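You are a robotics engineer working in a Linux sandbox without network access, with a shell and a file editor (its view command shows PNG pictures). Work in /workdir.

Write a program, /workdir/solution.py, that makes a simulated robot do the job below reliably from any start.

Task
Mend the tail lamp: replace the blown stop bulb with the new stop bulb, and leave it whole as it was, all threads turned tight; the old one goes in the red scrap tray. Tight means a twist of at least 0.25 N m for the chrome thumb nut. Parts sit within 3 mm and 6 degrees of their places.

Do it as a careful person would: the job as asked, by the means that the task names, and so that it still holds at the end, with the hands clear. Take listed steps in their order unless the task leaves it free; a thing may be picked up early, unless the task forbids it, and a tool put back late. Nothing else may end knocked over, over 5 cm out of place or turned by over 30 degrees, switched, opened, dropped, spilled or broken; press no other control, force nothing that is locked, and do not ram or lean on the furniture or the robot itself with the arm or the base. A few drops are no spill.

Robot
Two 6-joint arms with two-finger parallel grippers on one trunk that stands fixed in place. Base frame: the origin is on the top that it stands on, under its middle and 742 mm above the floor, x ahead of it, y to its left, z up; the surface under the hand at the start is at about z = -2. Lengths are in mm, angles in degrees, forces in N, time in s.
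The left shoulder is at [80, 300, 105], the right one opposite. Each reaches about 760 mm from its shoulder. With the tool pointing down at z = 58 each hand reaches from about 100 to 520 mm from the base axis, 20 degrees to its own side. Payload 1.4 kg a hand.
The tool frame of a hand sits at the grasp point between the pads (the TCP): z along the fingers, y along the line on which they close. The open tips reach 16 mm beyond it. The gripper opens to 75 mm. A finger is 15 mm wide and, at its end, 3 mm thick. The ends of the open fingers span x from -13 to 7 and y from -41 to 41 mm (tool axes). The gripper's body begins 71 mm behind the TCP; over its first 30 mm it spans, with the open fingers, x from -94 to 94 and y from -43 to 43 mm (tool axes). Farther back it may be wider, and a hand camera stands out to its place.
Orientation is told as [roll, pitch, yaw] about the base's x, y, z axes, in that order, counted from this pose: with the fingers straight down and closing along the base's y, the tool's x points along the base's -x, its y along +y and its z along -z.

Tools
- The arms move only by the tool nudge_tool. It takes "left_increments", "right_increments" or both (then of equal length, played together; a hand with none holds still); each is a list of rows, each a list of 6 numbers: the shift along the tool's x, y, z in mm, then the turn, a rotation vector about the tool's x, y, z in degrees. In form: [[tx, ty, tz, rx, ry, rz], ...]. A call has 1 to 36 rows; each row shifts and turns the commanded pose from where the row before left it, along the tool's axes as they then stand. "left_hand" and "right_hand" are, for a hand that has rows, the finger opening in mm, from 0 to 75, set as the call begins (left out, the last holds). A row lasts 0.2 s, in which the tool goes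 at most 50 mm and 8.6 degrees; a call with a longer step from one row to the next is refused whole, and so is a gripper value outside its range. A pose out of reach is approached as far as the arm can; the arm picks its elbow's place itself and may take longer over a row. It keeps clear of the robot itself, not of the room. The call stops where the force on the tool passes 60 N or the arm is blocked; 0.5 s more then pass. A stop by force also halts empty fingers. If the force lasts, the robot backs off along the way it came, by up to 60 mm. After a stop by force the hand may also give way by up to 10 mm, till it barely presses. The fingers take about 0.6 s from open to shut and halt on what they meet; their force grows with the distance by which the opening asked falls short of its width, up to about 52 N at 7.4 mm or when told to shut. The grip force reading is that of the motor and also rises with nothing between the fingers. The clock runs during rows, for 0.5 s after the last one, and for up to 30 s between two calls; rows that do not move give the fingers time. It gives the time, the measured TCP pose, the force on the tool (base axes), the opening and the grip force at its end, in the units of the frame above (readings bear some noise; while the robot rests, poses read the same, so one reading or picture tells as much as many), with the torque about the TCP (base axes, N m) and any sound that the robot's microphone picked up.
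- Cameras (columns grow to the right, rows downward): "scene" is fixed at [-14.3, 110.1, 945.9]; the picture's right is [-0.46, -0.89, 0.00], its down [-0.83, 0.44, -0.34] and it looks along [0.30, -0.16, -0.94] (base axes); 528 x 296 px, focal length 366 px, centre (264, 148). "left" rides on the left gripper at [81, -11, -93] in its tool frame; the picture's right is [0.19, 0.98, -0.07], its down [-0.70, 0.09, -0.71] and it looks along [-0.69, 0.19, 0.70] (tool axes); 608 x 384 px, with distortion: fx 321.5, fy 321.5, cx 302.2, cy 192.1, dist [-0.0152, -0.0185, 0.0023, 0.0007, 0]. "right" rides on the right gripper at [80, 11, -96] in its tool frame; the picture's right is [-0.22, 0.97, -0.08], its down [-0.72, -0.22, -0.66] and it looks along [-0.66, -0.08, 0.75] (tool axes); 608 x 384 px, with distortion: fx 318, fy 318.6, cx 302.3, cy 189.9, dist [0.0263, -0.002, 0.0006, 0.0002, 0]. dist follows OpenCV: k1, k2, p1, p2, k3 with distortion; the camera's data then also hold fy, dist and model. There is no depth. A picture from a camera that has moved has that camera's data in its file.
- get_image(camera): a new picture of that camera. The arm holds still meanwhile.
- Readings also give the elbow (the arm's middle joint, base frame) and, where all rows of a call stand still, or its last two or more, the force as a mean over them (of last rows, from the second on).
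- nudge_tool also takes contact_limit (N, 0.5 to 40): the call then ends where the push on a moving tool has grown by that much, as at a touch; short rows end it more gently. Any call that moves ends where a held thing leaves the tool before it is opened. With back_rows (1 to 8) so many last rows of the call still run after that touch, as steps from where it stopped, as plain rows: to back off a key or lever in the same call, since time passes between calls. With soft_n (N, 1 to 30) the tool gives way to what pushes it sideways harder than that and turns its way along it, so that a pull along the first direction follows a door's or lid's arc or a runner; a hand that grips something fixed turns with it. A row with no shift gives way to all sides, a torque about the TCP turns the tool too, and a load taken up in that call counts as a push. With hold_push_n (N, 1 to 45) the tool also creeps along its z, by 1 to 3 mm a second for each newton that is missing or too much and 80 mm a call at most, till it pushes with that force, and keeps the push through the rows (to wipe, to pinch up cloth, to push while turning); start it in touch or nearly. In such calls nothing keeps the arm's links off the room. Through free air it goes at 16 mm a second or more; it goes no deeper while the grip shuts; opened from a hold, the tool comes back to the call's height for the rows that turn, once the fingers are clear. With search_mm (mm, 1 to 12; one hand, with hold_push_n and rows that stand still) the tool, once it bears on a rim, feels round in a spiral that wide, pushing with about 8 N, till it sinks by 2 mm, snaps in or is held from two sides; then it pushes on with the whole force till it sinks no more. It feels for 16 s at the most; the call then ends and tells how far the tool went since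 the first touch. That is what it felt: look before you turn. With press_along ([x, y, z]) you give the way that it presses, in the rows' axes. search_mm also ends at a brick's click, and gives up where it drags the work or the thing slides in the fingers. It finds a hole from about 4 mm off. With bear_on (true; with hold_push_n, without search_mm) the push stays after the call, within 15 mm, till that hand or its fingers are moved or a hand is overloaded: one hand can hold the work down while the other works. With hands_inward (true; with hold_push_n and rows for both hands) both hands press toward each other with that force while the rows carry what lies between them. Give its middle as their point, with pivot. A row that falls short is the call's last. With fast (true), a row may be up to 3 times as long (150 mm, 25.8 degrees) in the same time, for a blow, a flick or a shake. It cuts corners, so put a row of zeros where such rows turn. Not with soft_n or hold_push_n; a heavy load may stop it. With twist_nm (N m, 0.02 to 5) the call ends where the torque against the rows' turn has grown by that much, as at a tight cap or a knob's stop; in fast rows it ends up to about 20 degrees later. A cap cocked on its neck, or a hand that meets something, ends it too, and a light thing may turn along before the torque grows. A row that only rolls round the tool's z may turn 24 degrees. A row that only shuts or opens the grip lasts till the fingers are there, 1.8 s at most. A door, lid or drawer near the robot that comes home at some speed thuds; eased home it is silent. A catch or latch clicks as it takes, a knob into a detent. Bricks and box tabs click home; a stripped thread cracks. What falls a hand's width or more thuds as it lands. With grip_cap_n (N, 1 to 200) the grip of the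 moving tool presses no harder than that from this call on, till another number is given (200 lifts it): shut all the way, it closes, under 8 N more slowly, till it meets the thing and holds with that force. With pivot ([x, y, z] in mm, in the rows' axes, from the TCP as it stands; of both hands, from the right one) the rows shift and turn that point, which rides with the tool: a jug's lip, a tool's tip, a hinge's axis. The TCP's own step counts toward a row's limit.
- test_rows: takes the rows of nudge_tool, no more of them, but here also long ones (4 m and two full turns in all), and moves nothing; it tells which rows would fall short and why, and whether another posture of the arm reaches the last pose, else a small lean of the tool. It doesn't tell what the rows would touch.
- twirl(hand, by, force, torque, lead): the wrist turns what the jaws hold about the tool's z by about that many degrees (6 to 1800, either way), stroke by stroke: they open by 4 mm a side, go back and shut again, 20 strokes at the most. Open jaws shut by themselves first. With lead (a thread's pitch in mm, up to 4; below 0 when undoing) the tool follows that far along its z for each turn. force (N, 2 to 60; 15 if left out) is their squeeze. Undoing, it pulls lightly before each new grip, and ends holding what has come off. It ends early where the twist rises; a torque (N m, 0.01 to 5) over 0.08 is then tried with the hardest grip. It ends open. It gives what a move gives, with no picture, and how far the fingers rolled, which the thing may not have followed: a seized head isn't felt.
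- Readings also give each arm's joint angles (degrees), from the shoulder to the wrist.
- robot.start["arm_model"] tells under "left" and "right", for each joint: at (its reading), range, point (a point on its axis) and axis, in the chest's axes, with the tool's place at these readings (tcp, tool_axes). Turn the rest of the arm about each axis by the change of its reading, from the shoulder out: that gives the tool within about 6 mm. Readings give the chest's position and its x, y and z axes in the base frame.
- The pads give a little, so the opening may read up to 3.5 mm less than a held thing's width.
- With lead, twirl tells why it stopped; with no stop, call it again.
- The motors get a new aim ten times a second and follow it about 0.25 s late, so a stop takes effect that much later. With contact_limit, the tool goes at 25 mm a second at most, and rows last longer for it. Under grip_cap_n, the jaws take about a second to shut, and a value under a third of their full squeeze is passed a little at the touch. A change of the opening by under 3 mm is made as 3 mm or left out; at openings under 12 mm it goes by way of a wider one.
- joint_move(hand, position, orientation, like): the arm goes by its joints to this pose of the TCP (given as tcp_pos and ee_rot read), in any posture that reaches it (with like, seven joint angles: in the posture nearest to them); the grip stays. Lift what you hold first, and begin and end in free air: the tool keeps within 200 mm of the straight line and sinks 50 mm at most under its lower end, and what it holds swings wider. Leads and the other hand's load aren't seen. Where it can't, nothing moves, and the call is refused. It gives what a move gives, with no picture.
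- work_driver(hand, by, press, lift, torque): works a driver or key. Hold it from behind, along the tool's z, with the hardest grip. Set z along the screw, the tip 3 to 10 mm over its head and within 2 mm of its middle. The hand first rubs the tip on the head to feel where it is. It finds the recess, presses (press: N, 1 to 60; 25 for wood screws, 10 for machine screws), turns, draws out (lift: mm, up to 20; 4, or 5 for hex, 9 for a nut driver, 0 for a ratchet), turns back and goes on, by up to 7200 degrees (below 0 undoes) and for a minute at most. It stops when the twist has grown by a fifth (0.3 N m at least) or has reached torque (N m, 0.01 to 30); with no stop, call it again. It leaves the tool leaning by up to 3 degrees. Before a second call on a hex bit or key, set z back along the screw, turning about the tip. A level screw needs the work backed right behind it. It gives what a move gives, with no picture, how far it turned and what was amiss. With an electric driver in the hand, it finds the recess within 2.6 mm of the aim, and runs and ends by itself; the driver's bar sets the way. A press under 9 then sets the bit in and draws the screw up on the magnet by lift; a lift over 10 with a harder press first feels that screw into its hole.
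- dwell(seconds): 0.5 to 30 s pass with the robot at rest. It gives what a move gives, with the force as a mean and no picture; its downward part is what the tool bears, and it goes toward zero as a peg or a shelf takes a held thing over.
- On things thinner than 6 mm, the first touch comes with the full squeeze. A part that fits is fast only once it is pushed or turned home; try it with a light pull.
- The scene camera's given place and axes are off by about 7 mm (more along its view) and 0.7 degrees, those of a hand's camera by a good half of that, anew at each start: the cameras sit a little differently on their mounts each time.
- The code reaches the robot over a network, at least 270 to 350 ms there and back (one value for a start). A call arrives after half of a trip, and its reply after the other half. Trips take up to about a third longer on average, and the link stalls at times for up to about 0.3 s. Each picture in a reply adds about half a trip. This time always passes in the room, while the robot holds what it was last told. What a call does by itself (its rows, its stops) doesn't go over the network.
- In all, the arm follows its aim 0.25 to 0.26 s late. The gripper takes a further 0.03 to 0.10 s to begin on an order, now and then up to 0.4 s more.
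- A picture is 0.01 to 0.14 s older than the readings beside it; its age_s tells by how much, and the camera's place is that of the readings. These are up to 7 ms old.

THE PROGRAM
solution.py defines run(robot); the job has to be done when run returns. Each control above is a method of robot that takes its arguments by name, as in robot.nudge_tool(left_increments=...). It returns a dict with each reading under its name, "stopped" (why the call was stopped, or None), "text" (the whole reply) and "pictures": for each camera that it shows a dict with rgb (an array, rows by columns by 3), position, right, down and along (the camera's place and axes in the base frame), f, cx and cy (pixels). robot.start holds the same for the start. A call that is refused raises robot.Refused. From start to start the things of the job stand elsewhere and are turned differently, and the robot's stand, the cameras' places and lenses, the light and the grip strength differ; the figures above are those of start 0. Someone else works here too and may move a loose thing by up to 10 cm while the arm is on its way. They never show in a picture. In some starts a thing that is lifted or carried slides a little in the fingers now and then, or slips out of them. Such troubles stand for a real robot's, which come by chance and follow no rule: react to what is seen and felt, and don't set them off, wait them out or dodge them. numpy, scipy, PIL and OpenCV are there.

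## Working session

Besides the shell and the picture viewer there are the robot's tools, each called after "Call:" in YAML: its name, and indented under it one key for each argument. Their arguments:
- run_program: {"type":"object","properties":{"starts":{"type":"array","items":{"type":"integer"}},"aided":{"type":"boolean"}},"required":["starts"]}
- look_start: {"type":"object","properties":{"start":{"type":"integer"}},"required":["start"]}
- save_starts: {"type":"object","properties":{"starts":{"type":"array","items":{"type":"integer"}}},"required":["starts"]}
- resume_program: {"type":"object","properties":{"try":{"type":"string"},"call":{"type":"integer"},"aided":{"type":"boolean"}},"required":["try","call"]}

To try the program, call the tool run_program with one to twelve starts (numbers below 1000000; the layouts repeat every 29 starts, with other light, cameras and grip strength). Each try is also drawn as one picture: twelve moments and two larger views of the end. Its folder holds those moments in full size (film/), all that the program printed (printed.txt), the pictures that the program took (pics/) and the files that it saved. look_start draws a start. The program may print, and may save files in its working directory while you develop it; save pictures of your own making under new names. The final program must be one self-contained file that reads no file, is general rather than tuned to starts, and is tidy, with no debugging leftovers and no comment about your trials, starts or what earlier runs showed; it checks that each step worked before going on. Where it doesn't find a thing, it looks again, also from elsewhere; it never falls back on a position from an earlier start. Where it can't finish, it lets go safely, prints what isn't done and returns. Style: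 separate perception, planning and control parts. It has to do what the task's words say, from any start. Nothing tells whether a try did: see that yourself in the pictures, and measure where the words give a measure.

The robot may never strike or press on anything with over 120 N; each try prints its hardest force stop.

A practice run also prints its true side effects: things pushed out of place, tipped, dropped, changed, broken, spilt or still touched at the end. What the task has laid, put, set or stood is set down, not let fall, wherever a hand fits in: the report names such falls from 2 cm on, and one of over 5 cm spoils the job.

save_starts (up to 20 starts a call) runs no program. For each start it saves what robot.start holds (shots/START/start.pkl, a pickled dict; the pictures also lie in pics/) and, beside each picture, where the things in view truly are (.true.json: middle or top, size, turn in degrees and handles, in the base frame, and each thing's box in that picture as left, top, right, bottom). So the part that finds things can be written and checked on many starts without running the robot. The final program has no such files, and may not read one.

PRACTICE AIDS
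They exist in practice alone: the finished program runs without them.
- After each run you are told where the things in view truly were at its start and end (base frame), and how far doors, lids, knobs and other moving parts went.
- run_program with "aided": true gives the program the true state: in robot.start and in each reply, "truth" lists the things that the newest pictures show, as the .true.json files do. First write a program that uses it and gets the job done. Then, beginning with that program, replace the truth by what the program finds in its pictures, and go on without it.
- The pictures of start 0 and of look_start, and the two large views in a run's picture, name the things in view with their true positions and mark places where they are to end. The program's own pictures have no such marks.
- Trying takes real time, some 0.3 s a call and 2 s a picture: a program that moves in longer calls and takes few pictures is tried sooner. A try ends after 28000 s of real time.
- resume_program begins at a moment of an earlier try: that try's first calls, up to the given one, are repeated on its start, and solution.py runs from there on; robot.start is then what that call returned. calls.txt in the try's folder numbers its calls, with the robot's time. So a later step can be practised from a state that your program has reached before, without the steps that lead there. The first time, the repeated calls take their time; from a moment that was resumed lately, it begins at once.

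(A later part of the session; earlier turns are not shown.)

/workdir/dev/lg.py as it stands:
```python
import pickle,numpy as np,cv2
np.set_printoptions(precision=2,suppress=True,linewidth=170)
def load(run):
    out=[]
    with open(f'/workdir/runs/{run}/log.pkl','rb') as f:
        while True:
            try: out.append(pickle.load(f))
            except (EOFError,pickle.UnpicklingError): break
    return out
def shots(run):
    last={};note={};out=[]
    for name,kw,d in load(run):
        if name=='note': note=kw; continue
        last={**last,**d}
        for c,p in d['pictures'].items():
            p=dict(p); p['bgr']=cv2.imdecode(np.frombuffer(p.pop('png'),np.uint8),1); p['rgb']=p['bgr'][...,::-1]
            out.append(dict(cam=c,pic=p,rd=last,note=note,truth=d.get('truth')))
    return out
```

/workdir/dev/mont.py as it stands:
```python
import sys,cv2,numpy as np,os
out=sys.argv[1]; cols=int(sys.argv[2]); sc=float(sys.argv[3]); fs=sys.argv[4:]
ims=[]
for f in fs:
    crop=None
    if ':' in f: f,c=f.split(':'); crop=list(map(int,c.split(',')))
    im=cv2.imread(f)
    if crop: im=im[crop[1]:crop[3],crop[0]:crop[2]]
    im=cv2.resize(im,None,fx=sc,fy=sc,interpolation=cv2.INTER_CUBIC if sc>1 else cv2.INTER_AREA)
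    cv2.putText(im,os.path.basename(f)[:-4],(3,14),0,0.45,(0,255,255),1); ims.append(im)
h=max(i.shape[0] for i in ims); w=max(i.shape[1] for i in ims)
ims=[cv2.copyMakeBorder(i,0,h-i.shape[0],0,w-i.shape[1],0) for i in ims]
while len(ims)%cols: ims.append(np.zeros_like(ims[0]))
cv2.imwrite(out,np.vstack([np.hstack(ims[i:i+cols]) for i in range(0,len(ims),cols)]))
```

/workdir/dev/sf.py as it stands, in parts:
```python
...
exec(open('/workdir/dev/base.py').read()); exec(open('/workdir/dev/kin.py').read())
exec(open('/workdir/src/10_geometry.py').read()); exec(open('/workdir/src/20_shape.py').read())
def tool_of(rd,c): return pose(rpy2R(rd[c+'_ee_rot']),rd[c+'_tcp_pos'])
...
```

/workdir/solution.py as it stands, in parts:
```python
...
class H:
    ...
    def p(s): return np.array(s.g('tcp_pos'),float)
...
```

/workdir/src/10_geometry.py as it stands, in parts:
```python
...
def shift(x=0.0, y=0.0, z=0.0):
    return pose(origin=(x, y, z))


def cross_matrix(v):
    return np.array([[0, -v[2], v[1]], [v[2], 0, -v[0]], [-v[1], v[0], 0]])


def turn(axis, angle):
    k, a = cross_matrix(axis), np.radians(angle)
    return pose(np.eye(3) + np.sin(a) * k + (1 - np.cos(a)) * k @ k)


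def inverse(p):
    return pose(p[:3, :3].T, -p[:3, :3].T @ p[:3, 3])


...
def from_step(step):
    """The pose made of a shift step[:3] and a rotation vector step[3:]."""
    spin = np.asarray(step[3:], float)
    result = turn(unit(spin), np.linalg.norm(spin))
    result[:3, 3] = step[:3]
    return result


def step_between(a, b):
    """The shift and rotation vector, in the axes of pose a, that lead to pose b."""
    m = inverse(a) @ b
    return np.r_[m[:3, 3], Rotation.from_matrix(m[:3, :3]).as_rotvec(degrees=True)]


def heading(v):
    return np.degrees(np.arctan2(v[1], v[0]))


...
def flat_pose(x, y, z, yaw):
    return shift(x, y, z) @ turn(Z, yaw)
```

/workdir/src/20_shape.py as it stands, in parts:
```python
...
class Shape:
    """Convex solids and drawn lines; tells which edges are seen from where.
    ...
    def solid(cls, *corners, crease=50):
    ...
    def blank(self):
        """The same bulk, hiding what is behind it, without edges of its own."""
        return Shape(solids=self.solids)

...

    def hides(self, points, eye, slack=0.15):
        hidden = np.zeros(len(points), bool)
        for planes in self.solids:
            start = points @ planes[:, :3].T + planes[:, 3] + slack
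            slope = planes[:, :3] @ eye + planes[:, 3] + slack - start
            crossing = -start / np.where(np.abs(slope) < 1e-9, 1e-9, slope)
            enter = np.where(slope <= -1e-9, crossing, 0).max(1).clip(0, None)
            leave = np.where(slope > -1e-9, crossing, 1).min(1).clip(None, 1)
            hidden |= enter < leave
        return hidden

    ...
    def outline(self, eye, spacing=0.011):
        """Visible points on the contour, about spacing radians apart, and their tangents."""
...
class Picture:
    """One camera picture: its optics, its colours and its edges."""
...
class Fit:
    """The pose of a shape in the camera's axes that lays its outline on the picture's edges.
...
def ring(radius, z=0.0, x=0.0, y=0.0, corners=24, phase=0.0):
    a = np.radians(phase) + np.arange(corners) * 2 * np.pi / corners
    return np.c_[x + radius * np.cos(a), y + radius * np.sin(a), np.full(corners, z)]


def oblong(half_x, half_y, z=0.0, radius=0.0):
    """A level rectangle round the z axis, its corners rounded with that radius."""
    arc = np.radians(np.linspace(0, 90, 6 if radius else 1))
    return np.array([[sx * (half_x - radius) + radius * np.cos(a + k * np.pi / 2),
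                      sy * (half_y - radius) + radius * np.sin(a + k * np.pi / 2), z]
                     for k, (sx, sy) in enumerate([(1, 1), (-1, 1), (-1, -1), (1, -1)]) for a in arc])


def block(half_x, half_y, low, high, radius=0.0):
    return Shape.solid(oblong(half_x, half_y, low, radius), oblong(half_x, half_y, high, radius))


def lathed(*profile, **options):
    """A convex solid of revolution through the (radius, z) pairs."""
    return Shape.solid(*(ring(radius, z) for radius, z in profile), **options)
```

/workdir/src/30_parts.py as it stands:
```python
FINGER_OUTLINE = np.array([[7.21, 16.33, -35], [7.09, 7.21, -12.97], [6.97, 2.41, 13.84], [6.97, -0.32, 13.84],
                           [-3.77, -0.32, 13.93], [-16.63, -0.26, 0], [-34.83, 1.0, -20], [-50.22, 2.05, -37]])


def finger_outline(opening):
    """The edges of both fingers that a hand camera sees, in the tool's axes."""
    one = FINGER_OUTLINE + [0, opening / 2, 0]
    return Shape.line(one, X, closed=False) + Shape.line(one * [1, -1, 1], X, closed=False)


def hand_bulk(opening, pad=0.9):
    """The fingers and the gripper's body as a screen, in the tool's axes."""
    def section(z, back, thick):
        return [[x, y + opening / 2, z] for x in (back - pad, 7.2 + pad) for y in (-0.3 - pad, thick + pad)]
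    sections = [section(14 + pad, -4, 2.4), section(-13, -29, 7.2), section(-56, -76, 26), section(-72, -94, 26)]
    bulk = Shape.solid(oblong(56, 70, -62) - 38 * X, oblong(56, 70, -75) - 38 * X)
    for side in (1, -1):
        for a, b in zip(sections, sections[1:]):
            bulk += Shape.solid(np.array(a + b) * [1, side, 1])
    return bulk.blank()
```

```bash
cd /workdir
cat >> src/30_parts.py <<'EOF'
class Design:
    """The lamp's parts. The make is always the same; its size varies by a common factor.

    The lamp's frame lies on the bench under its middle, x toward the red lens. A loose part's
    frame lies in its underside, but a bulb's in the middle of its glass, z away from its cap.
    """

    STUD_X, LENS_X = 115.0, 39.65
    PLATE_TOP, SURROUND_SEAT, SURROUND_TOP, STUD_TOP, LENS_TOP = 49.7, 52.7, 61.7, 72.0, 87.15
    NUT_RADIUS, NUT_HEIGHT = 12.4, 14.9
    GLASS_RADIUS, BULB_REACH = 11.9, 31.0

    def __init__(self):
        self.nut = lathed((12.4, 0), (12.1, 14.9)) + Shape.line(ring(3.04, 14.9)) + Shape.line(ring(3.04), -Z)
        self.surround = block(130, 28.85, 0, 9, 20) + Shape.line(oblong(77.45, 23.4, 9))
        self.lens = Shape.solid(oblong(37.3, 23.1, 0, 7.1), oblong(36, 21.9, 32.7, 7.1),
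                                oblong(32.9, 19, 37.45, 5.1), crease=70)
        self.bulb = lathed(*[(11.9*np.cos(a), 11.9*np.sin(a)) for a in np.radians(np.arange(-45,90,15))])+lathed((7.5,-31),(7.5,-10))
        self.body = block(129, 28, 42, 49.7, 20).blank()
        for end in (1, -1):
            foot = Shape.line(oblong(19.9, 54.75, 3.2)) + block(13, 21, 0, 45).blank()
            foot += Shape.line(ring(5, 7.5, y=41.7)) + Shape.line(ring(5, 7.5, y=-41.7))
            self.body += foot.at(shift(end * 89.3))
        self.body += self.lens.at(shift(-self.LENS_X, 0, self.PLATE_TOP))


EOF
python3 - <<'EOF'
s=open('/workdir/src/20_shape.py').read()
s=s.replace('''    def hides(self''','''    def sized(self, factor):
        return Shape(self.edges * [[factor], [factor], [1], [1]], self.sharp,
                     [planes * [1, 1, 1, factor] for planes in self.solids])

    def hides(self''')
open('/workdir/src/20_shape.py','w').write(s)
EOF
cat > src/40_calibration.py <<'EOF'
# ======================================================================
# Perception: where the hands truly are
# ======================================================================

SIDES = ("right", "left")
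FINGERS_DOWN = pose(np.diag([-1.0, 1.0, -1.0]))


class Linkage:
    """One arm's kinematics, with the errors between its motors and its fingertips."""

    LINKS = np.array([264.04, 252.2, 74.0])
    ELBOW_BEND = 13.77
    SHOULDER_OUT = 20.0
    TCP = np.array([44.0, 0.0, 166.3])
    LOW = np.array([-148.0, -88, 2, -88, 2, -118])
    HIGH = np.array([173.0, 118, 175, 88, 178, 118])
    # Likely size of the errors: joint zeros, sag of three joints, the foot's place, the tool's place.
    SPREAD = np.array([1.5, 1.8, 1.8, 2.2, 1.8, 3.2, 0.1, 0.25, 0.6,
                       2, 2, 2, 0.3, 0.3, 0.01, 0.8, 0.5, 0.8, 0.2, 0.2, 0.2])

    def __init__(self, side, errors=np.zeros(len(SPREAD))):
        self.side, self.errors = side, errors
        self.sense = 1 if side == "right" else -1
        self.foot = shift(60, -300 * self.sense, 105) @ from_step(errors[9:15])
        self.tool = FINGERS_DOWN @ shift(*self.TCP) @ from_step(errors[15:])

    def leans(self, q):
        return np.radians(np.cumsum(q[1:4]) - [0, self.ELBOW_BEND, 0])

    def deviation(self, q):
        loads = np.cumsum((np.sin(self.leans(q)) * [9, 6, 1.2] - [0, 6, 0])[::-1])[::-1]
        return self.errors[:6] + np.r_[0, self.errors[6:9] * loads, 0, 0]

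    def tool_pose(self, q):
        q = q + self.deviation(q)
        leans = self.leans(q)
        wrist = shift(self.SHOULDER_OUT + self.LINKS @ np.sin(leans), 0, self.LINKS @ np.cos(leans))
        return (self.foot @ turn(Z, self.sense * q[0]) @ wrist @ turn(Y, q[1:4].sum() - 180)
                @ turn(X, self.sense * (90 - q[4])) @ turn(Z, -self.sense * q[5]) @ self.tool)

    def joints_for(self, tool):
        """The joint readings at that pose; they leave the joints' range if it is out of reach."""
        wrist = inverse(self.foot) @ tool @ inverse(self.tool)
        swing = heading(wrist[:3, 3])
        m = turn(Z, -swing) @ wrist
        lean = np.pi + np.arctan2(m[0, 2], m[2, 2])
        upper, fore, last = self.LINKS
        out, up = m[0, 3] - self.SHOULDER_OUT - last * np.sin(lean), m[2, 3] - last * np.cos(lean)
        bend = np.arccos(np.clip((out ** 2 + up ** 2 - upper ** 2 - fore ** 2) / (2 * upper * fore), -1, 1))
        shoulder = np.degrees(np.arctan2(out, up) - np.arctan2(fore * np.sin(bend), upper + fore * np.cos(bend)))
        elbow = np.degrees(bend) + self.ELBOW_BEND if bend > 0.25 else -90.0
        true = np.array([self.sense * swing, shoulder, elbow, np.degrees(lean) - shoulder - elbow,
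                         90 + self.sense * np.degrees(np.arcsin(np.clip(m[1, 2], -1, 1))),
                         -self.sense * np.degrees(np.arctan2(m[1, 0], m[1, 1]))])
        return true - self.deviation(true - self.deviation(true))

    def leeway(self, q):
        """How far the joints are from the ends of their ranges."""
        return min((q - self.LOW).min(), (self.HIGH - q).min())


class Sighting:
    """The lamp as one hand camera saw it at given joint readings."""

    PLAY = np.array([0.7, 0.7, 0.5, 0.2, 0.2, 0.2])

    def __init__(self, side, q, in_tool, information, size):
        self.side, self.q, self.in_tool, self.size = side, q, in_tool, size
        back = inverse(in_tool)
        carry = np.kron(np.eye(2), back[:3, :3])
        carry[:3, 3:] = np.radians(cross_matrix(back[:3, 3]) @ back[:3, :3])
        information = carry.T @ information @ carry
        self.weight = np.linalg.solve(np.eye(6) + information * self.PLAY ** 2, information)
        self.linear = None


class Calibration:
    """Both arms' errors with the lamp's place and size, from all sightings of the lamp."""

    def __init__(self, mounts, lamp, size):
        self.mounts, self.sightings = mounts, []
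        self.mean = np.r_[np.zeros(2 * len(Linkage.SPREAD)), lamp[:3, 3], heading(lamp[:3, 0]), size]
        self.spread = np.r_[Linkage.SPREAD, Linkage.SPREAD, 15, 15, 4, 4, 0.05]
        self.state, self.covariance = np.zeros(len(self.mean)), np.eye(len(self.mean))
        self.linkages, self.lamp, self.size = self._unpack(self.state)

    def _unpack(self, state):
        values = self.mean + self.spread * state
        linkages = {side: Linkage(side, errors) for side, errors in zip(SIDES, values[:-5].reshape(2, -1))}
        return linkages, flat_pose(*values[-5:-1]), values[-1]

    def _lamp_in_camera(self, model, side, q, size):
        """Where a lamp of that size would be to look as the model has it."""
        linkages, lamp, true_size = model
        place = inverse(linkages[side].tool_pose(q) @ self.mounts[side]) @ lamp
        place[:3, 3] *= size / true_size
        return place

    def _miss(self, model, sighting):
        """The step from the tool's pose by the model to its pose by the sighting."""
        expected = self.mounts[sighting.side] @ self._lamp_in_camera(model, sighting.side, sighting.q, sighting.size)
        return step_between(inverse(expected), inverse(sighting.in_tool))

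    def _neighbours(self):
        return [self._unpack(self.state + 1e-3 * axis) for axis in np.eye(len(self.state))]

    def expect(self, side, q):
        """The lamp's likely pose in a hand camera's axes and the spread of that pose."""
        place, *others = (self._lamp_in_camera(model, side, q, self.size)
                          for model in [self._unpack(self.state)] + self._neighbours())
        slopes = np.array([step_between(place, other) for other in others]).T * 1e3
        doubt = 1.5 * slopes @ self.covariance @ slopes.T + np.diag([1.5] * 3 + [0.5] * 3) ** 2
        return place, np.linalg.cholesky(doubt)

    def add(self, side, q, fit):
        """Takes a fit of the lamp in; returns the tool's present play, as a step in its axes."""
        new = Sighting(side, q, self.mounts[side] @ fit.place, fit.information, self.size)
        self.sightings.append(new)
        for turn_number in range(4):
            model, neighbours = self._unpack(self.state), None
            normal, pull = np.eye(len(self.state)), -self.state
            for sighting in self.sightings:
                if sighting.linear is None or np.abs(sighting.linear[0] - self.state).max() > 0.4:
                    neighbours = neighbours or self._neighbours()
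                    miss = self._miss(model, sighting)
                    slopes = np.array([self._miss(other, sighting) - miss for other in neighbours]).T * 1e3
                    sighting.linear = self.state, miss, slopes
                state, miss, slopes = sighting.linear
                miss = miss + slopes @ (self.state - state)
                weight = sighting.weight / (1 + miss @ sighting.weight @ miss / 20 if turn_number else 1)
                normal, pull = normal + slopes.T @ weight @ slopes, pull - slopes.T @ weight @ miss
            self.covariance = np.linalg.inv(normal)
            self.state = self.state + self.covariance @ pull
        model = self.linkages, self.lamp, self.size = self._unpack(self.state)
        return Sighting.PLAY ** 2 * (new.weight @ self._miss(model, new))


EOF
cat > src/70_control.py <<'EOF'
# ======================================================================
# Control: the arms
# ======================================================================

class Trouble(Exception):
    """A step did not work."""


class Link:
    """The calls to the robot, and its latest readings."""

    def __init__(self, robot):
        self.robot, self.readings = robot, dict(robot.start)

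    def call(self, name, **arguments):
        try:
            reply = getattr(self.robot, name)(**arguments)
        except self.robot.Refused as refusal:
            raise Trouble(f"{name} was refused: {refusal}") from None
        self.readings.update(reply)
        return reply

    def picture(self, camera):
        return Picture(self.call("get_image", camera=camera)["pictures"][camera])


class Arm:
    """Moves one hand to true poses, through its calibrated linkage."""

    STILL = [0.0] * 6
    DEAD_BAND = np.array([0.25, 0.45, 0.4, 0.33, 0.38, 0.45])

    def __init__(self, link, side):
        self.link, self.side = link, side
        self.nominal = self.linkage = Linkage(side)
        self.play = np.zeros(6)
        self.aim = self.joints
        self.load = None

    def reading(self, name):
        return np.array(self.link.readings[f"{self.side}_{name}"], float)

    @property
    def read_pose(self):
        axes = Rotation.from_euler("xyz", self.reading("ee_rot"), degrees=True).as_matrix()
        return pose(axes, self.reading("tcp_pos")) @ FINGERS_DOWN

    @property
    def joints(self):
        return self.nominal.joints_for(self.read_pose)

    @property
    def pose(self):
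        return self.linkage.tool_pose(self.joints) @ from_step(self.play)

    @property
    def opening(self):
        return float(self.reading("gripper_width"))

    def joints_for(self, tool):
        return self.linkage.joints_for(tool @ inverse(from_step(self.play)))

    def nudge(self, rows, opening=None, **options):
        options[f"{self.side}_increments"] = [[round(float(v), 4) for v in row] for row in rows]
        if opening is not None:
            options[f"{self.side}_hand"] = float(np.clip(opening, 0, 75))
        reply = self.link.call("nudge_tool", **options)
        self.aim = self.joints + np.clip(self.aim - self.joints, -self.DEAD_BAND, self.DEAD_BAND)
        return reply

    def follow(self, path, stride=30.0, rest=0, **options):
        """Runs through the joint readings in path, at most stride mm a row."""
        rows = []
        for goal in path:
            for count in itertools.count(1):
                poses = [self.nominal.tool_pose(q) for q in np.linspace(self.aim, goal, count + 1)]
                steps = np.array([step_between(a, b) for a, b in zip(poses, poses[1:])])
                if (np.linalg.norm(steps.reshape(-1, 2, 3), axis=2) <= [stride, min(8.0, stride)]).all():
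                    break
            rows += list(steps)
            self.aim = goal
        rows += [self.STILL] * rest
        for first in range(0, len(rows), 36):
            self.aim = path[-1]
            reply = self.nudge(rows[first:first + 36], **options)
            if reply["stopped"]:
                break
        return reply

    def line(self, goal, stride=10.0, **options):
        """Moves the tool straight to a pose."""
        start = self.pose
        step = step_between(start, goal)
        count = 1 + int(np.linalg.norm(step[:3]) / 12)
        path = [self.joints_for(start @ from_step(step * k / count)) for k in range(count + 1)]
        lead = self.DEAD_BAND * np.clip((path[-1] - path[0]) / self.DEAD_BAND, -1, 1)
        return self.follow([q + lead for q in path[1:]], stride, **options)

    def settle(self, goal, within=0.4, turn_within=0.3, tries=6):
        """Works the joints through their friction until the tool rests at the pose."""
        target = self.joints_for(goal)
        for _ in range(tries):
            miss = step_between(self.pose, goal)
            if np.linalg.norm(miss[:3]) < within and np.linalg.norm(miss[3:]) < turn_within:
                break
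            error, lead = target - self.joints, self.aim - self.joints
            way = np.sign(error)
            wanted = target + way * np.maximum(way * lead, 0.7 * self.DEAD_BAND)
            self.follow([np.where(np.abs(error) > [0.03, 0.06, 0.06, 0.08, 0.08, 0.1], wanted, self.aim)], 10.0, rest=1)

    def set_fingers(self, opening, **options):
        return self.nudge([self.STILL], opening, **options)

    def grip(self, force):
        self.nudge([self.STILL] * 4, 0.0, grip_cap_n=float(force))
        return self.opening


EOF
cat > dev/rec.py <<'EOF'
import pickle as _pk, time as _time
_STD=('tcp_pos','ee_rot','_force','mean force','_torque','gripper_width','joint angles','elbow','chest','time_s','joints allow','taken')
def say(*a):
    with open('trace.txt','a') as f, np.printoptions(precision=2,suppress=True,linewidth=200): print(*a,file=f)
def dump(name,kw,d):
    with open('log.pkl','ab') as f: _pk.dump((name,kw,d),f)
def note(**kw): dump('note',kw,{'pictures':{}})
class Rec:
    def __init__(s,robot):
        s._r=robot; s.start=robot.start; s.Refused=robot.Refused; s._add('start',{},robot.start); s.n=0; s.truth=robot.start.get('truth')
    def _add(s,name,kw,rep):
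        d={k:v for k,v in rep.items() if k!='pictures'}
        d['pictures']={c:{**{k:v for k,v in p.items() if k!='rgb'},'png':cv2.imencode('.png',np.ascontiguousarray(p['rgb'][...,::-1]))[1].tobytes()} for c,p in rep.get('pictures',{}).items()}
        dump(name,kw,d)
    def __getattr__(s,name):
        if name.startswith('_'): raise AttributeError(name)
        def call(**kw):
            rep=getattr(s._r,name)(**kw); s.n+=1; rep['n']=s.n; s._add(name,kw,rep); s.truth=rep.get('truth') or s.truth
            side=kw.get('hand') or ('left' if 'left_increments' in kw else 'right')
            ex=' / '.join(l for l in rep['text'].split('\n') if not any(k in l.split(':')[0] for k in _STD))
            a=' '.join(f"{k}={len(v) if 'incre' in k else np.round(v,2) if not isinstance(v,(str,bool)) else v}" for k,v in kw.items()).replace('_increments','')
            if 'time_s' in rep: say(f"  #{s.n} {name[:5]} {a} t={rep['time_s']}",*[np.array(rep[side+'_'+k]) for k in ('tcp_pos','ee_rot','force')],'w',rep[side+'_gripper_width'],rep[side+'_finger_force'],('>> '+ex) if ex else '')
            else: say(f"  #{s.n} {name[:5]} {a}",ex)
            return rep
        return call
    def things(s):
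        T={}
        for t in s.truth or []: T.setdefault(t['name'],[]).append(t)
        return T
EOF
cat > dev/x.py <<'EOF'
class Ex:
    def __init__(s,robot,state=None):
        s.rec=Rec(robot); s.link=Link(s.rec); s.arms={k:Arm(s.link,k) for k in SIDES}; s.D=D=Design()
        s.fitted={'nut1':D.nut.at(shift(115,0,62.4)),'nut-1':D.nut.at(shift(-115,0,62.4)),'sur':D.surround.at(shift(0,0,52.7)),'lens':D.lens.at(shift(39.65,0,49.7))}
        if state:
            d=_pk.load(open(state,'rb')); s.cal=Calibration.__new__(Calibration); s.cal.__dict__=d['cal']; s.cal.linkages=s.cal._unpack(s.cal.state)[0]
            L=[]
            for x in s.cal.sightings: o=Sighting.__new__(Sighting); o.__dict__=x; L.append(o)
            s.cal.sightings=L; s.fitted={k:s.fitted[k] for k in d['fitted']}; s.mounts=s.cal.mounts; s.mem=d['mem']
            for k,a in s.arms.items(): a.linkage=s.cal.linkages[k]
            return
        s.mounts={}; s.mem={}
        for k,a in s.arms.items():
            pic=Picture(robot.start['pictures'][k]); cam=inverse(a.read_pose)@pic.stated
            S=np.eye(6); S[:3,3:]=np.radians(cross_matrix(cam[:3,3])); S[:3,:3]=cam[:3,:3]
            s.mounts[k]=inverse(Fit(pic,finger_outline(a.opening),inverse(cam),S@np.diag([2.4,2.4,5,.25,.25,.25])).place)
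        t=s.rec.things()['chrome lamp surround'][0]
        s.cal=Calibration(s.mounts,flat_pose(*t['centre'][:2],-5,t['yaw']),1.0); say('truth',t)
    def save(s,name):
        c=dict(s.cal.__dict__); c['sightings']=[x.__dict__ for x in c['sightings']]; c.pop('linkages')
        _pk.dump(dict(cal=c,fitted=list(s.fitted),mem=s.mem),open(name+'.pkl','wb')); say('SAVED',name,'call',s.rec.n)
    def look(s,a):
        pic=s.link.picture(a.side); sh=sum(s.fitted.values(),s.D.body).sized(s.cal.size); g,sp=s.cal.expect(a.side,a.joints)
        f=Fit(pic,sh,g,sp,hand_bulk(a.opening).at(inverse(s.mounts[a.side])))
        if f.match>0.4 and f.count>60:
            a.play=s.cal.add(a.side,a.joints,f)
            for k,b in s.arms.items(): b.linkage=s.cal.linkages[k]
        else: a.play=np.zeros(6)
        say('look',s.rec.n,a.side,round(f.match,2),f.count,'play',a.play,'lamp',s.cal.lamp[:3,3],round(heading(s.cal.lamp[:3,0]),2),round(s.cal.size*260,1))
        note(after=s.rec.n,tool=a.pose,lamp=s.cal.lamp,size=s.cal.size,M=s.mounts[a.side],fitted=list(s.fitted))
        return pic
    def at(s,x,y,z,yaw=0,dz=0): k=s.cal.size; return s.cal.lamp@flat_pose(x*k,y*k,z*k+dz,yaw)@FINGERS_DOWN
    def radial(s,a,T,off=0): return flat_pose(*T[:3,3],heading(T[:3,3]-a.linkage.foot[:3,3])+off)@FINGERS_DOWN
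    def go(s,a,T,**kw):
        a.play=np.zeros(6); q=a.joints_for(T)
        if a.linkage.leeway(q)<0.5: say('LIMIT',q); q=np.clip(q,Linkage.LOW+1,Linkage.HIGH-1)
        a.follow([q],rest=1,**kw)
    def park(s,a): a.follow([np.array([-15,-20,113,80,90,0.])])
    def tell(s,*names):
        for n,L in s.rec.things().items():
            if any(k in n for k in names):
                for t in L: say('   T',n,t.get('centre'),t['yaw'],t.get('tilt'),t.get('foot_top_z'))
    def exact(s,a,T):
        a.line(T,rest=1); s.look(a); a.settle(T); say('settled',step_between(a.pose,T))
up=lambda T,h: shift(0,0,h)@T
EOF
cat > dev/e4.py <<'EOF'
def run(robot):
    e=Ex(robot); R,L=e.arms['right'],e.arms['left']
    e.park(R); e.park(L)
    for a,end,spot in ((R,1,(220,-330)),(L,-1,(190,110))):
        for x,off,back in ((0,0,110),(60*end,-50,70),(40*end,50,70),(115*end,0,40)):
            T=e.radial(a,e.at(x,0,140),off)@shift(back); e.go(a,T); e.look(a)
        G=e.radial(a,e.at(115*end,0,61.7,dz=16+4))
        a.set_fingers(42); e.exact(a,up(G,22)); e.exact(a,G); e.tell('nut')
        e.save(f'nut{end}')
        for i in range(3):
            r=e.link.call('twirl',hand=a.side,by=-1800,force=30,lead=-1.5,torque=1.0); a.aim=a.joints
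            e.look(a); e.tell('nut'); say('rel',step_between(G,a.pose))
            if a.opening<26: break
        del e.fitted[f'nut{end}']
        a.line(up(a.pose,25),5); e.look(a); e.tell('nut')
        P=e.radial(a,shift(*spot,e.cal.lamp[2,3]+20)); e.go(a,up(P,90)); a.line(up(P,8)); e.look(a); a.line(up(P,-12),2,contact_limit=4); say('touch',a.pose[2,3]-e.cal.lamp[2,3])
        a.set_fingers(42); a.line(up(P,30)); e.look(a); e.tell('nut'); a.line(up(P,110),30); e.park(a)
    e.save('nutsoff')
EOF
cat > mk.sh <<'EOF'
cd /workdir; cat src/10* src/20* src/30* src/40* src/70* dev/rec.py dev/x.py dev/$1.py > solution.py
EOF
sh mk.sh e4; python3 -c "
exec(open('solution.py').read())
l=Linkage('left',Linkage.SPREAD*np.random.randn(21)); q=np.array([10,20,80,60,70,30.]); print(l.joints_for(l.tool_pose(q)), Linkage('left').tool_pose(np.array([0.49,25.36,74.57,80.56,89.65,0.57])))"
```

```text
[10.         20.00013698 79.9998572  60.00079098 70.         30.        ] [[-9.99961938e-01 -1.44829515e-03 -8.60377772e-03  3.98647261e+02]
 [-1.39639451e-03  9.99980813e-01 -6.03525551e-03  2.95650151e+02]
 [ 8.61235347e-03 -6.02301153e-03 -9.99944774e-01  1.20576449e+02]
 [ 0.00000000e+00  0.00000000e+00  0.00000000e+00  1.00000000e+00]]
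```

Call:
run_program:
  starts: [0]
  aided: true

```text
start 0: the program ran to its end; ended at 464 s after 75 calls; force stops 0; side effects: tl nut was turned back after it was tightened; picture: runs/006_start0/film.png
truly, at the start (base frame, mm): amber tail lens middle [274.0, -56.0, 64.0], turned -83.0 degrees; red tail lens middle [283.0, -133.0, 64.0], turned -83.0 degrees; chrome lamp surround middle [279.0, -95.0, 53.0], turned -83.0 degrees; new stop bulb middle [393.0, -65.0, 8.0], turned 97.0 degrees; chrome thumb nut middle [266.0, 16.0, 65.0], turned -83.0 degrees; chrome thumb nut middle [292.0, -205.0, 67.0], turned -56.0 degrees; red scrap tray inside top [293.0, 202.0, 2.0], turned -66.0 degrees; spares block middle [375.0, -409.0, 9.0], turned -71.0 degrees; red scrap tray middle [293.0, 202.0, 11.0], turned -66.0 degrees; bearing grease tub middle [500.0, 569.0, 42.0], turned -101.0 degrees; tail lamp leaflet middle [550.0, -3.0, 141.0], turned -86.0 degrees; primer aerosol middle [636.0, -671.0, 104.0], turned -141.0 degrees
truly, at the end (base frame, mm): amber tail lens middle [275.0, -57.0, 64.0], turned -84.0 degrees; red tail lens middle [284.0, -132.0, 64.0], turned -83.0 degrees; chrome lamp surround middle [279.0, -95.0, 53.0], turned -83.0 degrees; new stop bulb middle [393.0, -65.0, 8.0], turned 97.0 degrees; chrome thumb nut middle [266.0, 16.0, 65.0], turned 80.0 degrees; chrome thumb nut middle [292.0, -205.0, 67.0], turned 142.0 degrees; red scrap tray inside top [293.0, 202.0, 2.0], turned -66.0 degrees; spares block middle [375.0, -409.0, 9.0], turned -71.0 degrees; red scrap tray middle [293.0, 202.0, 11.0], turned -66.0 degrees; bearing grease tub middle [500.0, 569.0, 42.0], turned -101.0 degrees
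```

```bash
cd /workdir; cut -c1-420 runs/006_start0/trace.txt | sed -n '1,48p'
```

```text
truth {'name': 'chrome lamp surround', 'centre': [279.0, -95.0, 53.0], 'size': [252.0, 56.0, 9.0], 'yaw': -83.0, 'tilt': 0, 'foot_top_z': [49.0, 58.0]}
  #1 nudge right=8 t=3.5 [ 219.5 -342.8  156.2] [ -0.1  -6.7 -15.1] [2.6 0.3 1.9] w 75.0 0.0 
  #2 nudge left=8 t=6.0 [221.7 342.6 156. ] [ 0.  -7.6 15.1] [2.4 0.3 1.4] w 75.0 0.1 
  #3 nudge right=9 t=8.8 [ 196.3 -171.7  135.1] [ 0.   0.3 43.2] [-2.  -3.2 -2.1] w 75.0 0.0 
  #4 get_i camera=right 
look 4 right 0.72 342 play [ 0.01  0.    0.    0.02 -0.01  0.  ] lamp [284.68 -92.47  -4.78] -82.17 258.7
  #5 nudge right=9 t=13.0 [ 220.8 -130.8  133.3] [ -0.5   1.1 -16.5] [-1.8 -1.5 -2.1] w 75.0 0.0 
  #6 get_i camera=right 
look 6 right 0.65 486 play [-0.04  0.14 -0.03 -0.   -0.03 -0.04] lamp [282.45 -94.89  -3.3 ] -83.11 252.1
  #7 nudge right=15 t=18.2 [ 278.4 -202.5  134.2] [ 1.3 -0.4 87. ] [-1.8  0.  -1.9] w 75.0 0.1 
  #8 get_i camera=right 
look 8 right 0.62 504 play [-0.    0.33 -0.01  0.2  -0.07  0.02] lamp [283.43 -94.9   -3.4 ] -83.81 254.9
  #9 nudge right=9 t=22.4 [ 258.4 -222.   134.4] [ 1.4  1.  24.2] [1.1 0.9 1.1] w 75.0 0.0 
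  #10 get_i camera=right 
look 10 right 0.63 471 play [-0.08 -0.14  0.17 -0.11 -0.27 -0.03] lamp [284.68 -93.5   -3.51] -83.96 255.0
  #11 nudge right=1 right_hand=42.0 t=25.4 [ 258.  -221.9  134.1] [ 1.4  1.  24.2] [1.  1.5 0.6] w 42.0 0.1 
  #12 nudge right=11 t=28.5 [ 292.8 -206.5   99.1] [ 1.4  1.8 23.8] [-1.9 -0.7 -0.7] w 42.0 0.0 
  #13 get_i camera=right 
look 13 right 0.63 423 play [ 0.09 -0.6  -0.01 -0.02 -0.03  0.2 ] lamp [285.1  -92.5   -3.85] -83.55 255.0
  #14 nudge right=2 t=31.4 [ 292.6 -206.9   98.5] [ 1.4  1.6 23.8] [-0.6 -0.8  0.3] w 42.0 0.0 
  #15 nudge right=2 t=32.7 [ 291.8 -207.    99.3] [ 1.4  1.6 23.8] [2.4 0.4 0.2] w 42.0 0.0 
settled [ 0.1   0.11  0.   -0.03 -0.02  0.04]
  #16 nudge right=5 t=34.6 [ 291.7 -207.1   77.6] [ 1.5  1.3 23.7] [0.1 0.5 1.3] w 42.0 0.0 
  #17 get_i camera=right 
look 17 right 0.6 427 play [-0.04 -0.08  0.28 -0.08  0.05  0.08] lamp [285.05 -92.54  -3.53] -83.54 254.7
  #18 nudge right=2 t=37.4 [ 291.4 -207.7   77.2] [ 1.3  1.5 23.7] [-2.4 -0.9 -0.8] w 42.0 0.1 
  #19 nudge right=2 t=38.7 [ 291.4 -207.7   77.2] [ 1.3  1.5 23.7] [-2.2 -1.  -0.6] w 42.0 0.1 
  #20 nudge right=2 t=40.0 [ 291.4 -207.7   77.2] [ 1.3  1.5 23.7] [-1.1 -0.1 -0.7] w 42.0 0.2 
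  #21 nudge right=2 t=41.3 [ 291.6 -207.2   78.5] [ 1.3  1.5 23.8] [-1.8  0.2 -1.2] w 42.0 0.1 
  #22 nudge right=2 t=42.6 [ 292.1 -208.    77.9] [ 1.3  1.4 23.6] [0.1 0.7 1.3] w 42.0 0.1 
  #23 nudge right=2 t=44.0 [ 291.6 -207.5   77.7] [ 1.3  1.5 23.7] [1.4 0.2 1.3] w 42.0 0.1 
settled [ 0.12  0.05 -0.02 -0.04 -0.04  0.05]
   T chrome thumb nut [266.0, 16.0, 65.0] -83.0 0 [58.0, 72.0]
   T chrome thumb nut [292.0, -205.0, 67.0] -56.0 0 [59.0, 74.0]
SAVED nut1 call 23
  #24 twirl hand=right by=-1800 force=30 lead=-1.5 torque=1.0 t=110.7 [ 288.2 -210.5   75.5] [  1.5  -2.8 144.5] [ 0.4 -1.2  1.6] w 74.6 0.0 >> fingers rolled: -116.0 / strokes: 4
  #25 get_i camera=right 
look 25 right 0.53 363 play [ 0.47  0.29  0.   -0.17  0.06  0.02] lamp [285.26 -92.81  -4.1 ] -83.84 253.9
   T chrome thumb nut [266.0, 16.0, 65.0] -83.0 0 [58.0, 72.0]
   T chrome thumb nut [292.0, -205.0, 67.0] 59.0 0 [60.0, 74.0]
rel [   5.86   -4.56    1.56   -1.58    0.58 -120.66]
  #26 twirl hand=right by=-1800 force=30 lead=-1.5 torque=1.0 t=187.5 [ 288.8 -210.3   74.6] [  0.4  -2.5 143.4] [ 0.5 -0.4 -0.1] w 74.6 0.1 >> fingers rolled: -14.0 / strokes: 3
  #27 get_i camera=right 
look 27 right 0.54 346 play [ 0.33 -0.01 -0.25 -0.1   0.09 -0.09] lamp [285.63 -92.54  -4.3 ] -83.91 254.1
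   T chrome thumb nut [266.0, 16.0, 65.0] -83.0 0 [58.0, 72.0]
   T chrome thumb nut [292.0, -205.0, 67.0] 70.0 0 [60.0, 74.0]
rel [   4.68   -4.47    2.06   -0.54   -0.42 -119.59]
  #28 twirl hand=right by=-1800 force=30 lead=-1.5 torque=1.0 t=252.5 [ 292.1 -202.3   72.4] [ -0.2  -2.  120.2] [2.6 1.2 0. ] w 75.0 0.1 >> fingers rolled: -74.0 / strokes: 2
```

```bash
cd /workdir; cut -c1-300 runs/006_start0/trace.txt | sed -n '49,200p' | grep -E "twirl|rel|T chr|SAVED|touch|limit"; python3 - <<'EOF'
import sys; sys.path.insert(0,'dev')
from lg import *
L=[x for x in load('006_start0') if x[0]=='twirl']; print(L[0][2]['text'].split('right_tcp')[1], L[0][2]['stopped'])
EOF
```

```text
   T chrome thumb nut [266.0, 16.0, 65.0] -83.0 0 [58.0, 72.0]
   T chrome thumb nut [292.0, -205.0, 67.0] 142.0 0 [60.0, 74.0]
rel [ -1.4    2.38   4.34   0.51  -1.22 -96.59]
   T chrome thumb nut [266.0, 16.0, 65.0] -83.0 0 [58.0, 72.0]
   T chrome thumb nut [292.0, -205.0, 67.0] 142.0 0 [60.0, 74.0]
  #35 nudge contact_limit=4 right=20 t=271.8 [ 212.6 -328.3   40.8] [ 1.3  2.1 -8.7] [0.6 0.4 1.4] w 75.0 0.1 
touch 43.26445380007863
   T chrome thumb nut [266.0, 16.0, 65.0] -83.0 0 [58.0, 72.0]
   T chrome thumb nut [292.0, -205.0, 67.0] 142.0 0 [60.0, 74.0]
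   T chrome thumb nut [266.0, 16.0, 65.0] -83.0 0 [58.0, 72.0]
   T chrome thumb nut [292.0, -205.0, 67.0] 142.0 0 [60.0, 74.0]
SAVED nut-1 call 60
  #61 twirl hand=left by=-1800 force=30 lead=-1.5 torque=1.0 t=385.1 [277.3  30.4  72.6] [ 1.1 -2.1 72.5] [0.2 1.2 0.1] w 74.8 0.1 >> fingers rolled: -102.0 / strokes: 4
   T chrome thumb nut [266.0, 16.0, 65.0] 17.0 0 [58.0, 72.0]
   T chrome thumb nut [292.0, -205.0, 67.0] 142.0 0 [60.0, 74.0]
rel [  -2.4     4.94    1.83    1.36   -4.29 -122.6 ]
  #63 twirl hand=left by=-1800 force=30 lead=-1.5 torque=1.0 t=438.6 [287.9  37.7  73.3] [ 2.4 -4.2 23.1] [-0.4 -0.5  0.9] w 0.0 14.6 >> fingers rolled: 0.0 / strokes: 0 / stopped: the grip shut on nothing
   T chrome thumb nut [266.0, 16.0, 65.0] 80.0 0 [58.0, 72.0]
   T chrome thumb nut [292.0, -205.0, 67.0] 142.0 0 [60.0, 74.0]
rel [ -4.07  19.25   3.21  -3.13  -6.19 -73.09]
   T chrome thumb nut [266.0, 16.0, 65.0] 80.0 0 [58.0, 72.0]
   T chrome thumb nut [292.0, -205.0, 67.0] 142.0 0 [60.0, 74.0]
  #70 nudge contact_limit=4 left=11 t=453.7 [179.2 126.4  16.5] [ -0.5   4.3 -53.2] [ 0.6 -1.1  0.4] w 0.0 14.5 >> stopped in row 8 (left hand): the force on the tool changed by as much as was asked; the commanded pose now lies on the row's line, as far along as the tool got
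touch 17.837981680613694
   T chrome thumb nut [266.0, 16.0, 65.0] 80.0 0 [58.0, 72.0]
   T chrome thumb nut [292.0, -205.0, 67.0] 142.0 0 [60.0, 74.0]
SAVED nutsoff call 75
_pos: [288.2, -210.5, 75.5]
right_ee_rot: [1.5, -2.8, 144.5]
right_force: [0.4, -1.2, 1.6]
right_mean force: [0.21, -0.62, 1.16]
right_torque: [0.02, 0.05, 0.01]
right_gripper_width: 74.6
right_finger_force: 0.0
right_joint angles: [29.4, -7.1, 0.0, 122.2, 67.5, 88.1, -115.2]
right_elbow: [48.9, -306.1, 367.1]
chest position: [-0.0, 0.2, 105.1]
chest axes: [[1.0, 0.0, 0.0], [0.0, 1.0, 0.0], [0.0, 0.0, 1.0]]
fingers rolled: -116.0
strokes: 4 None
```

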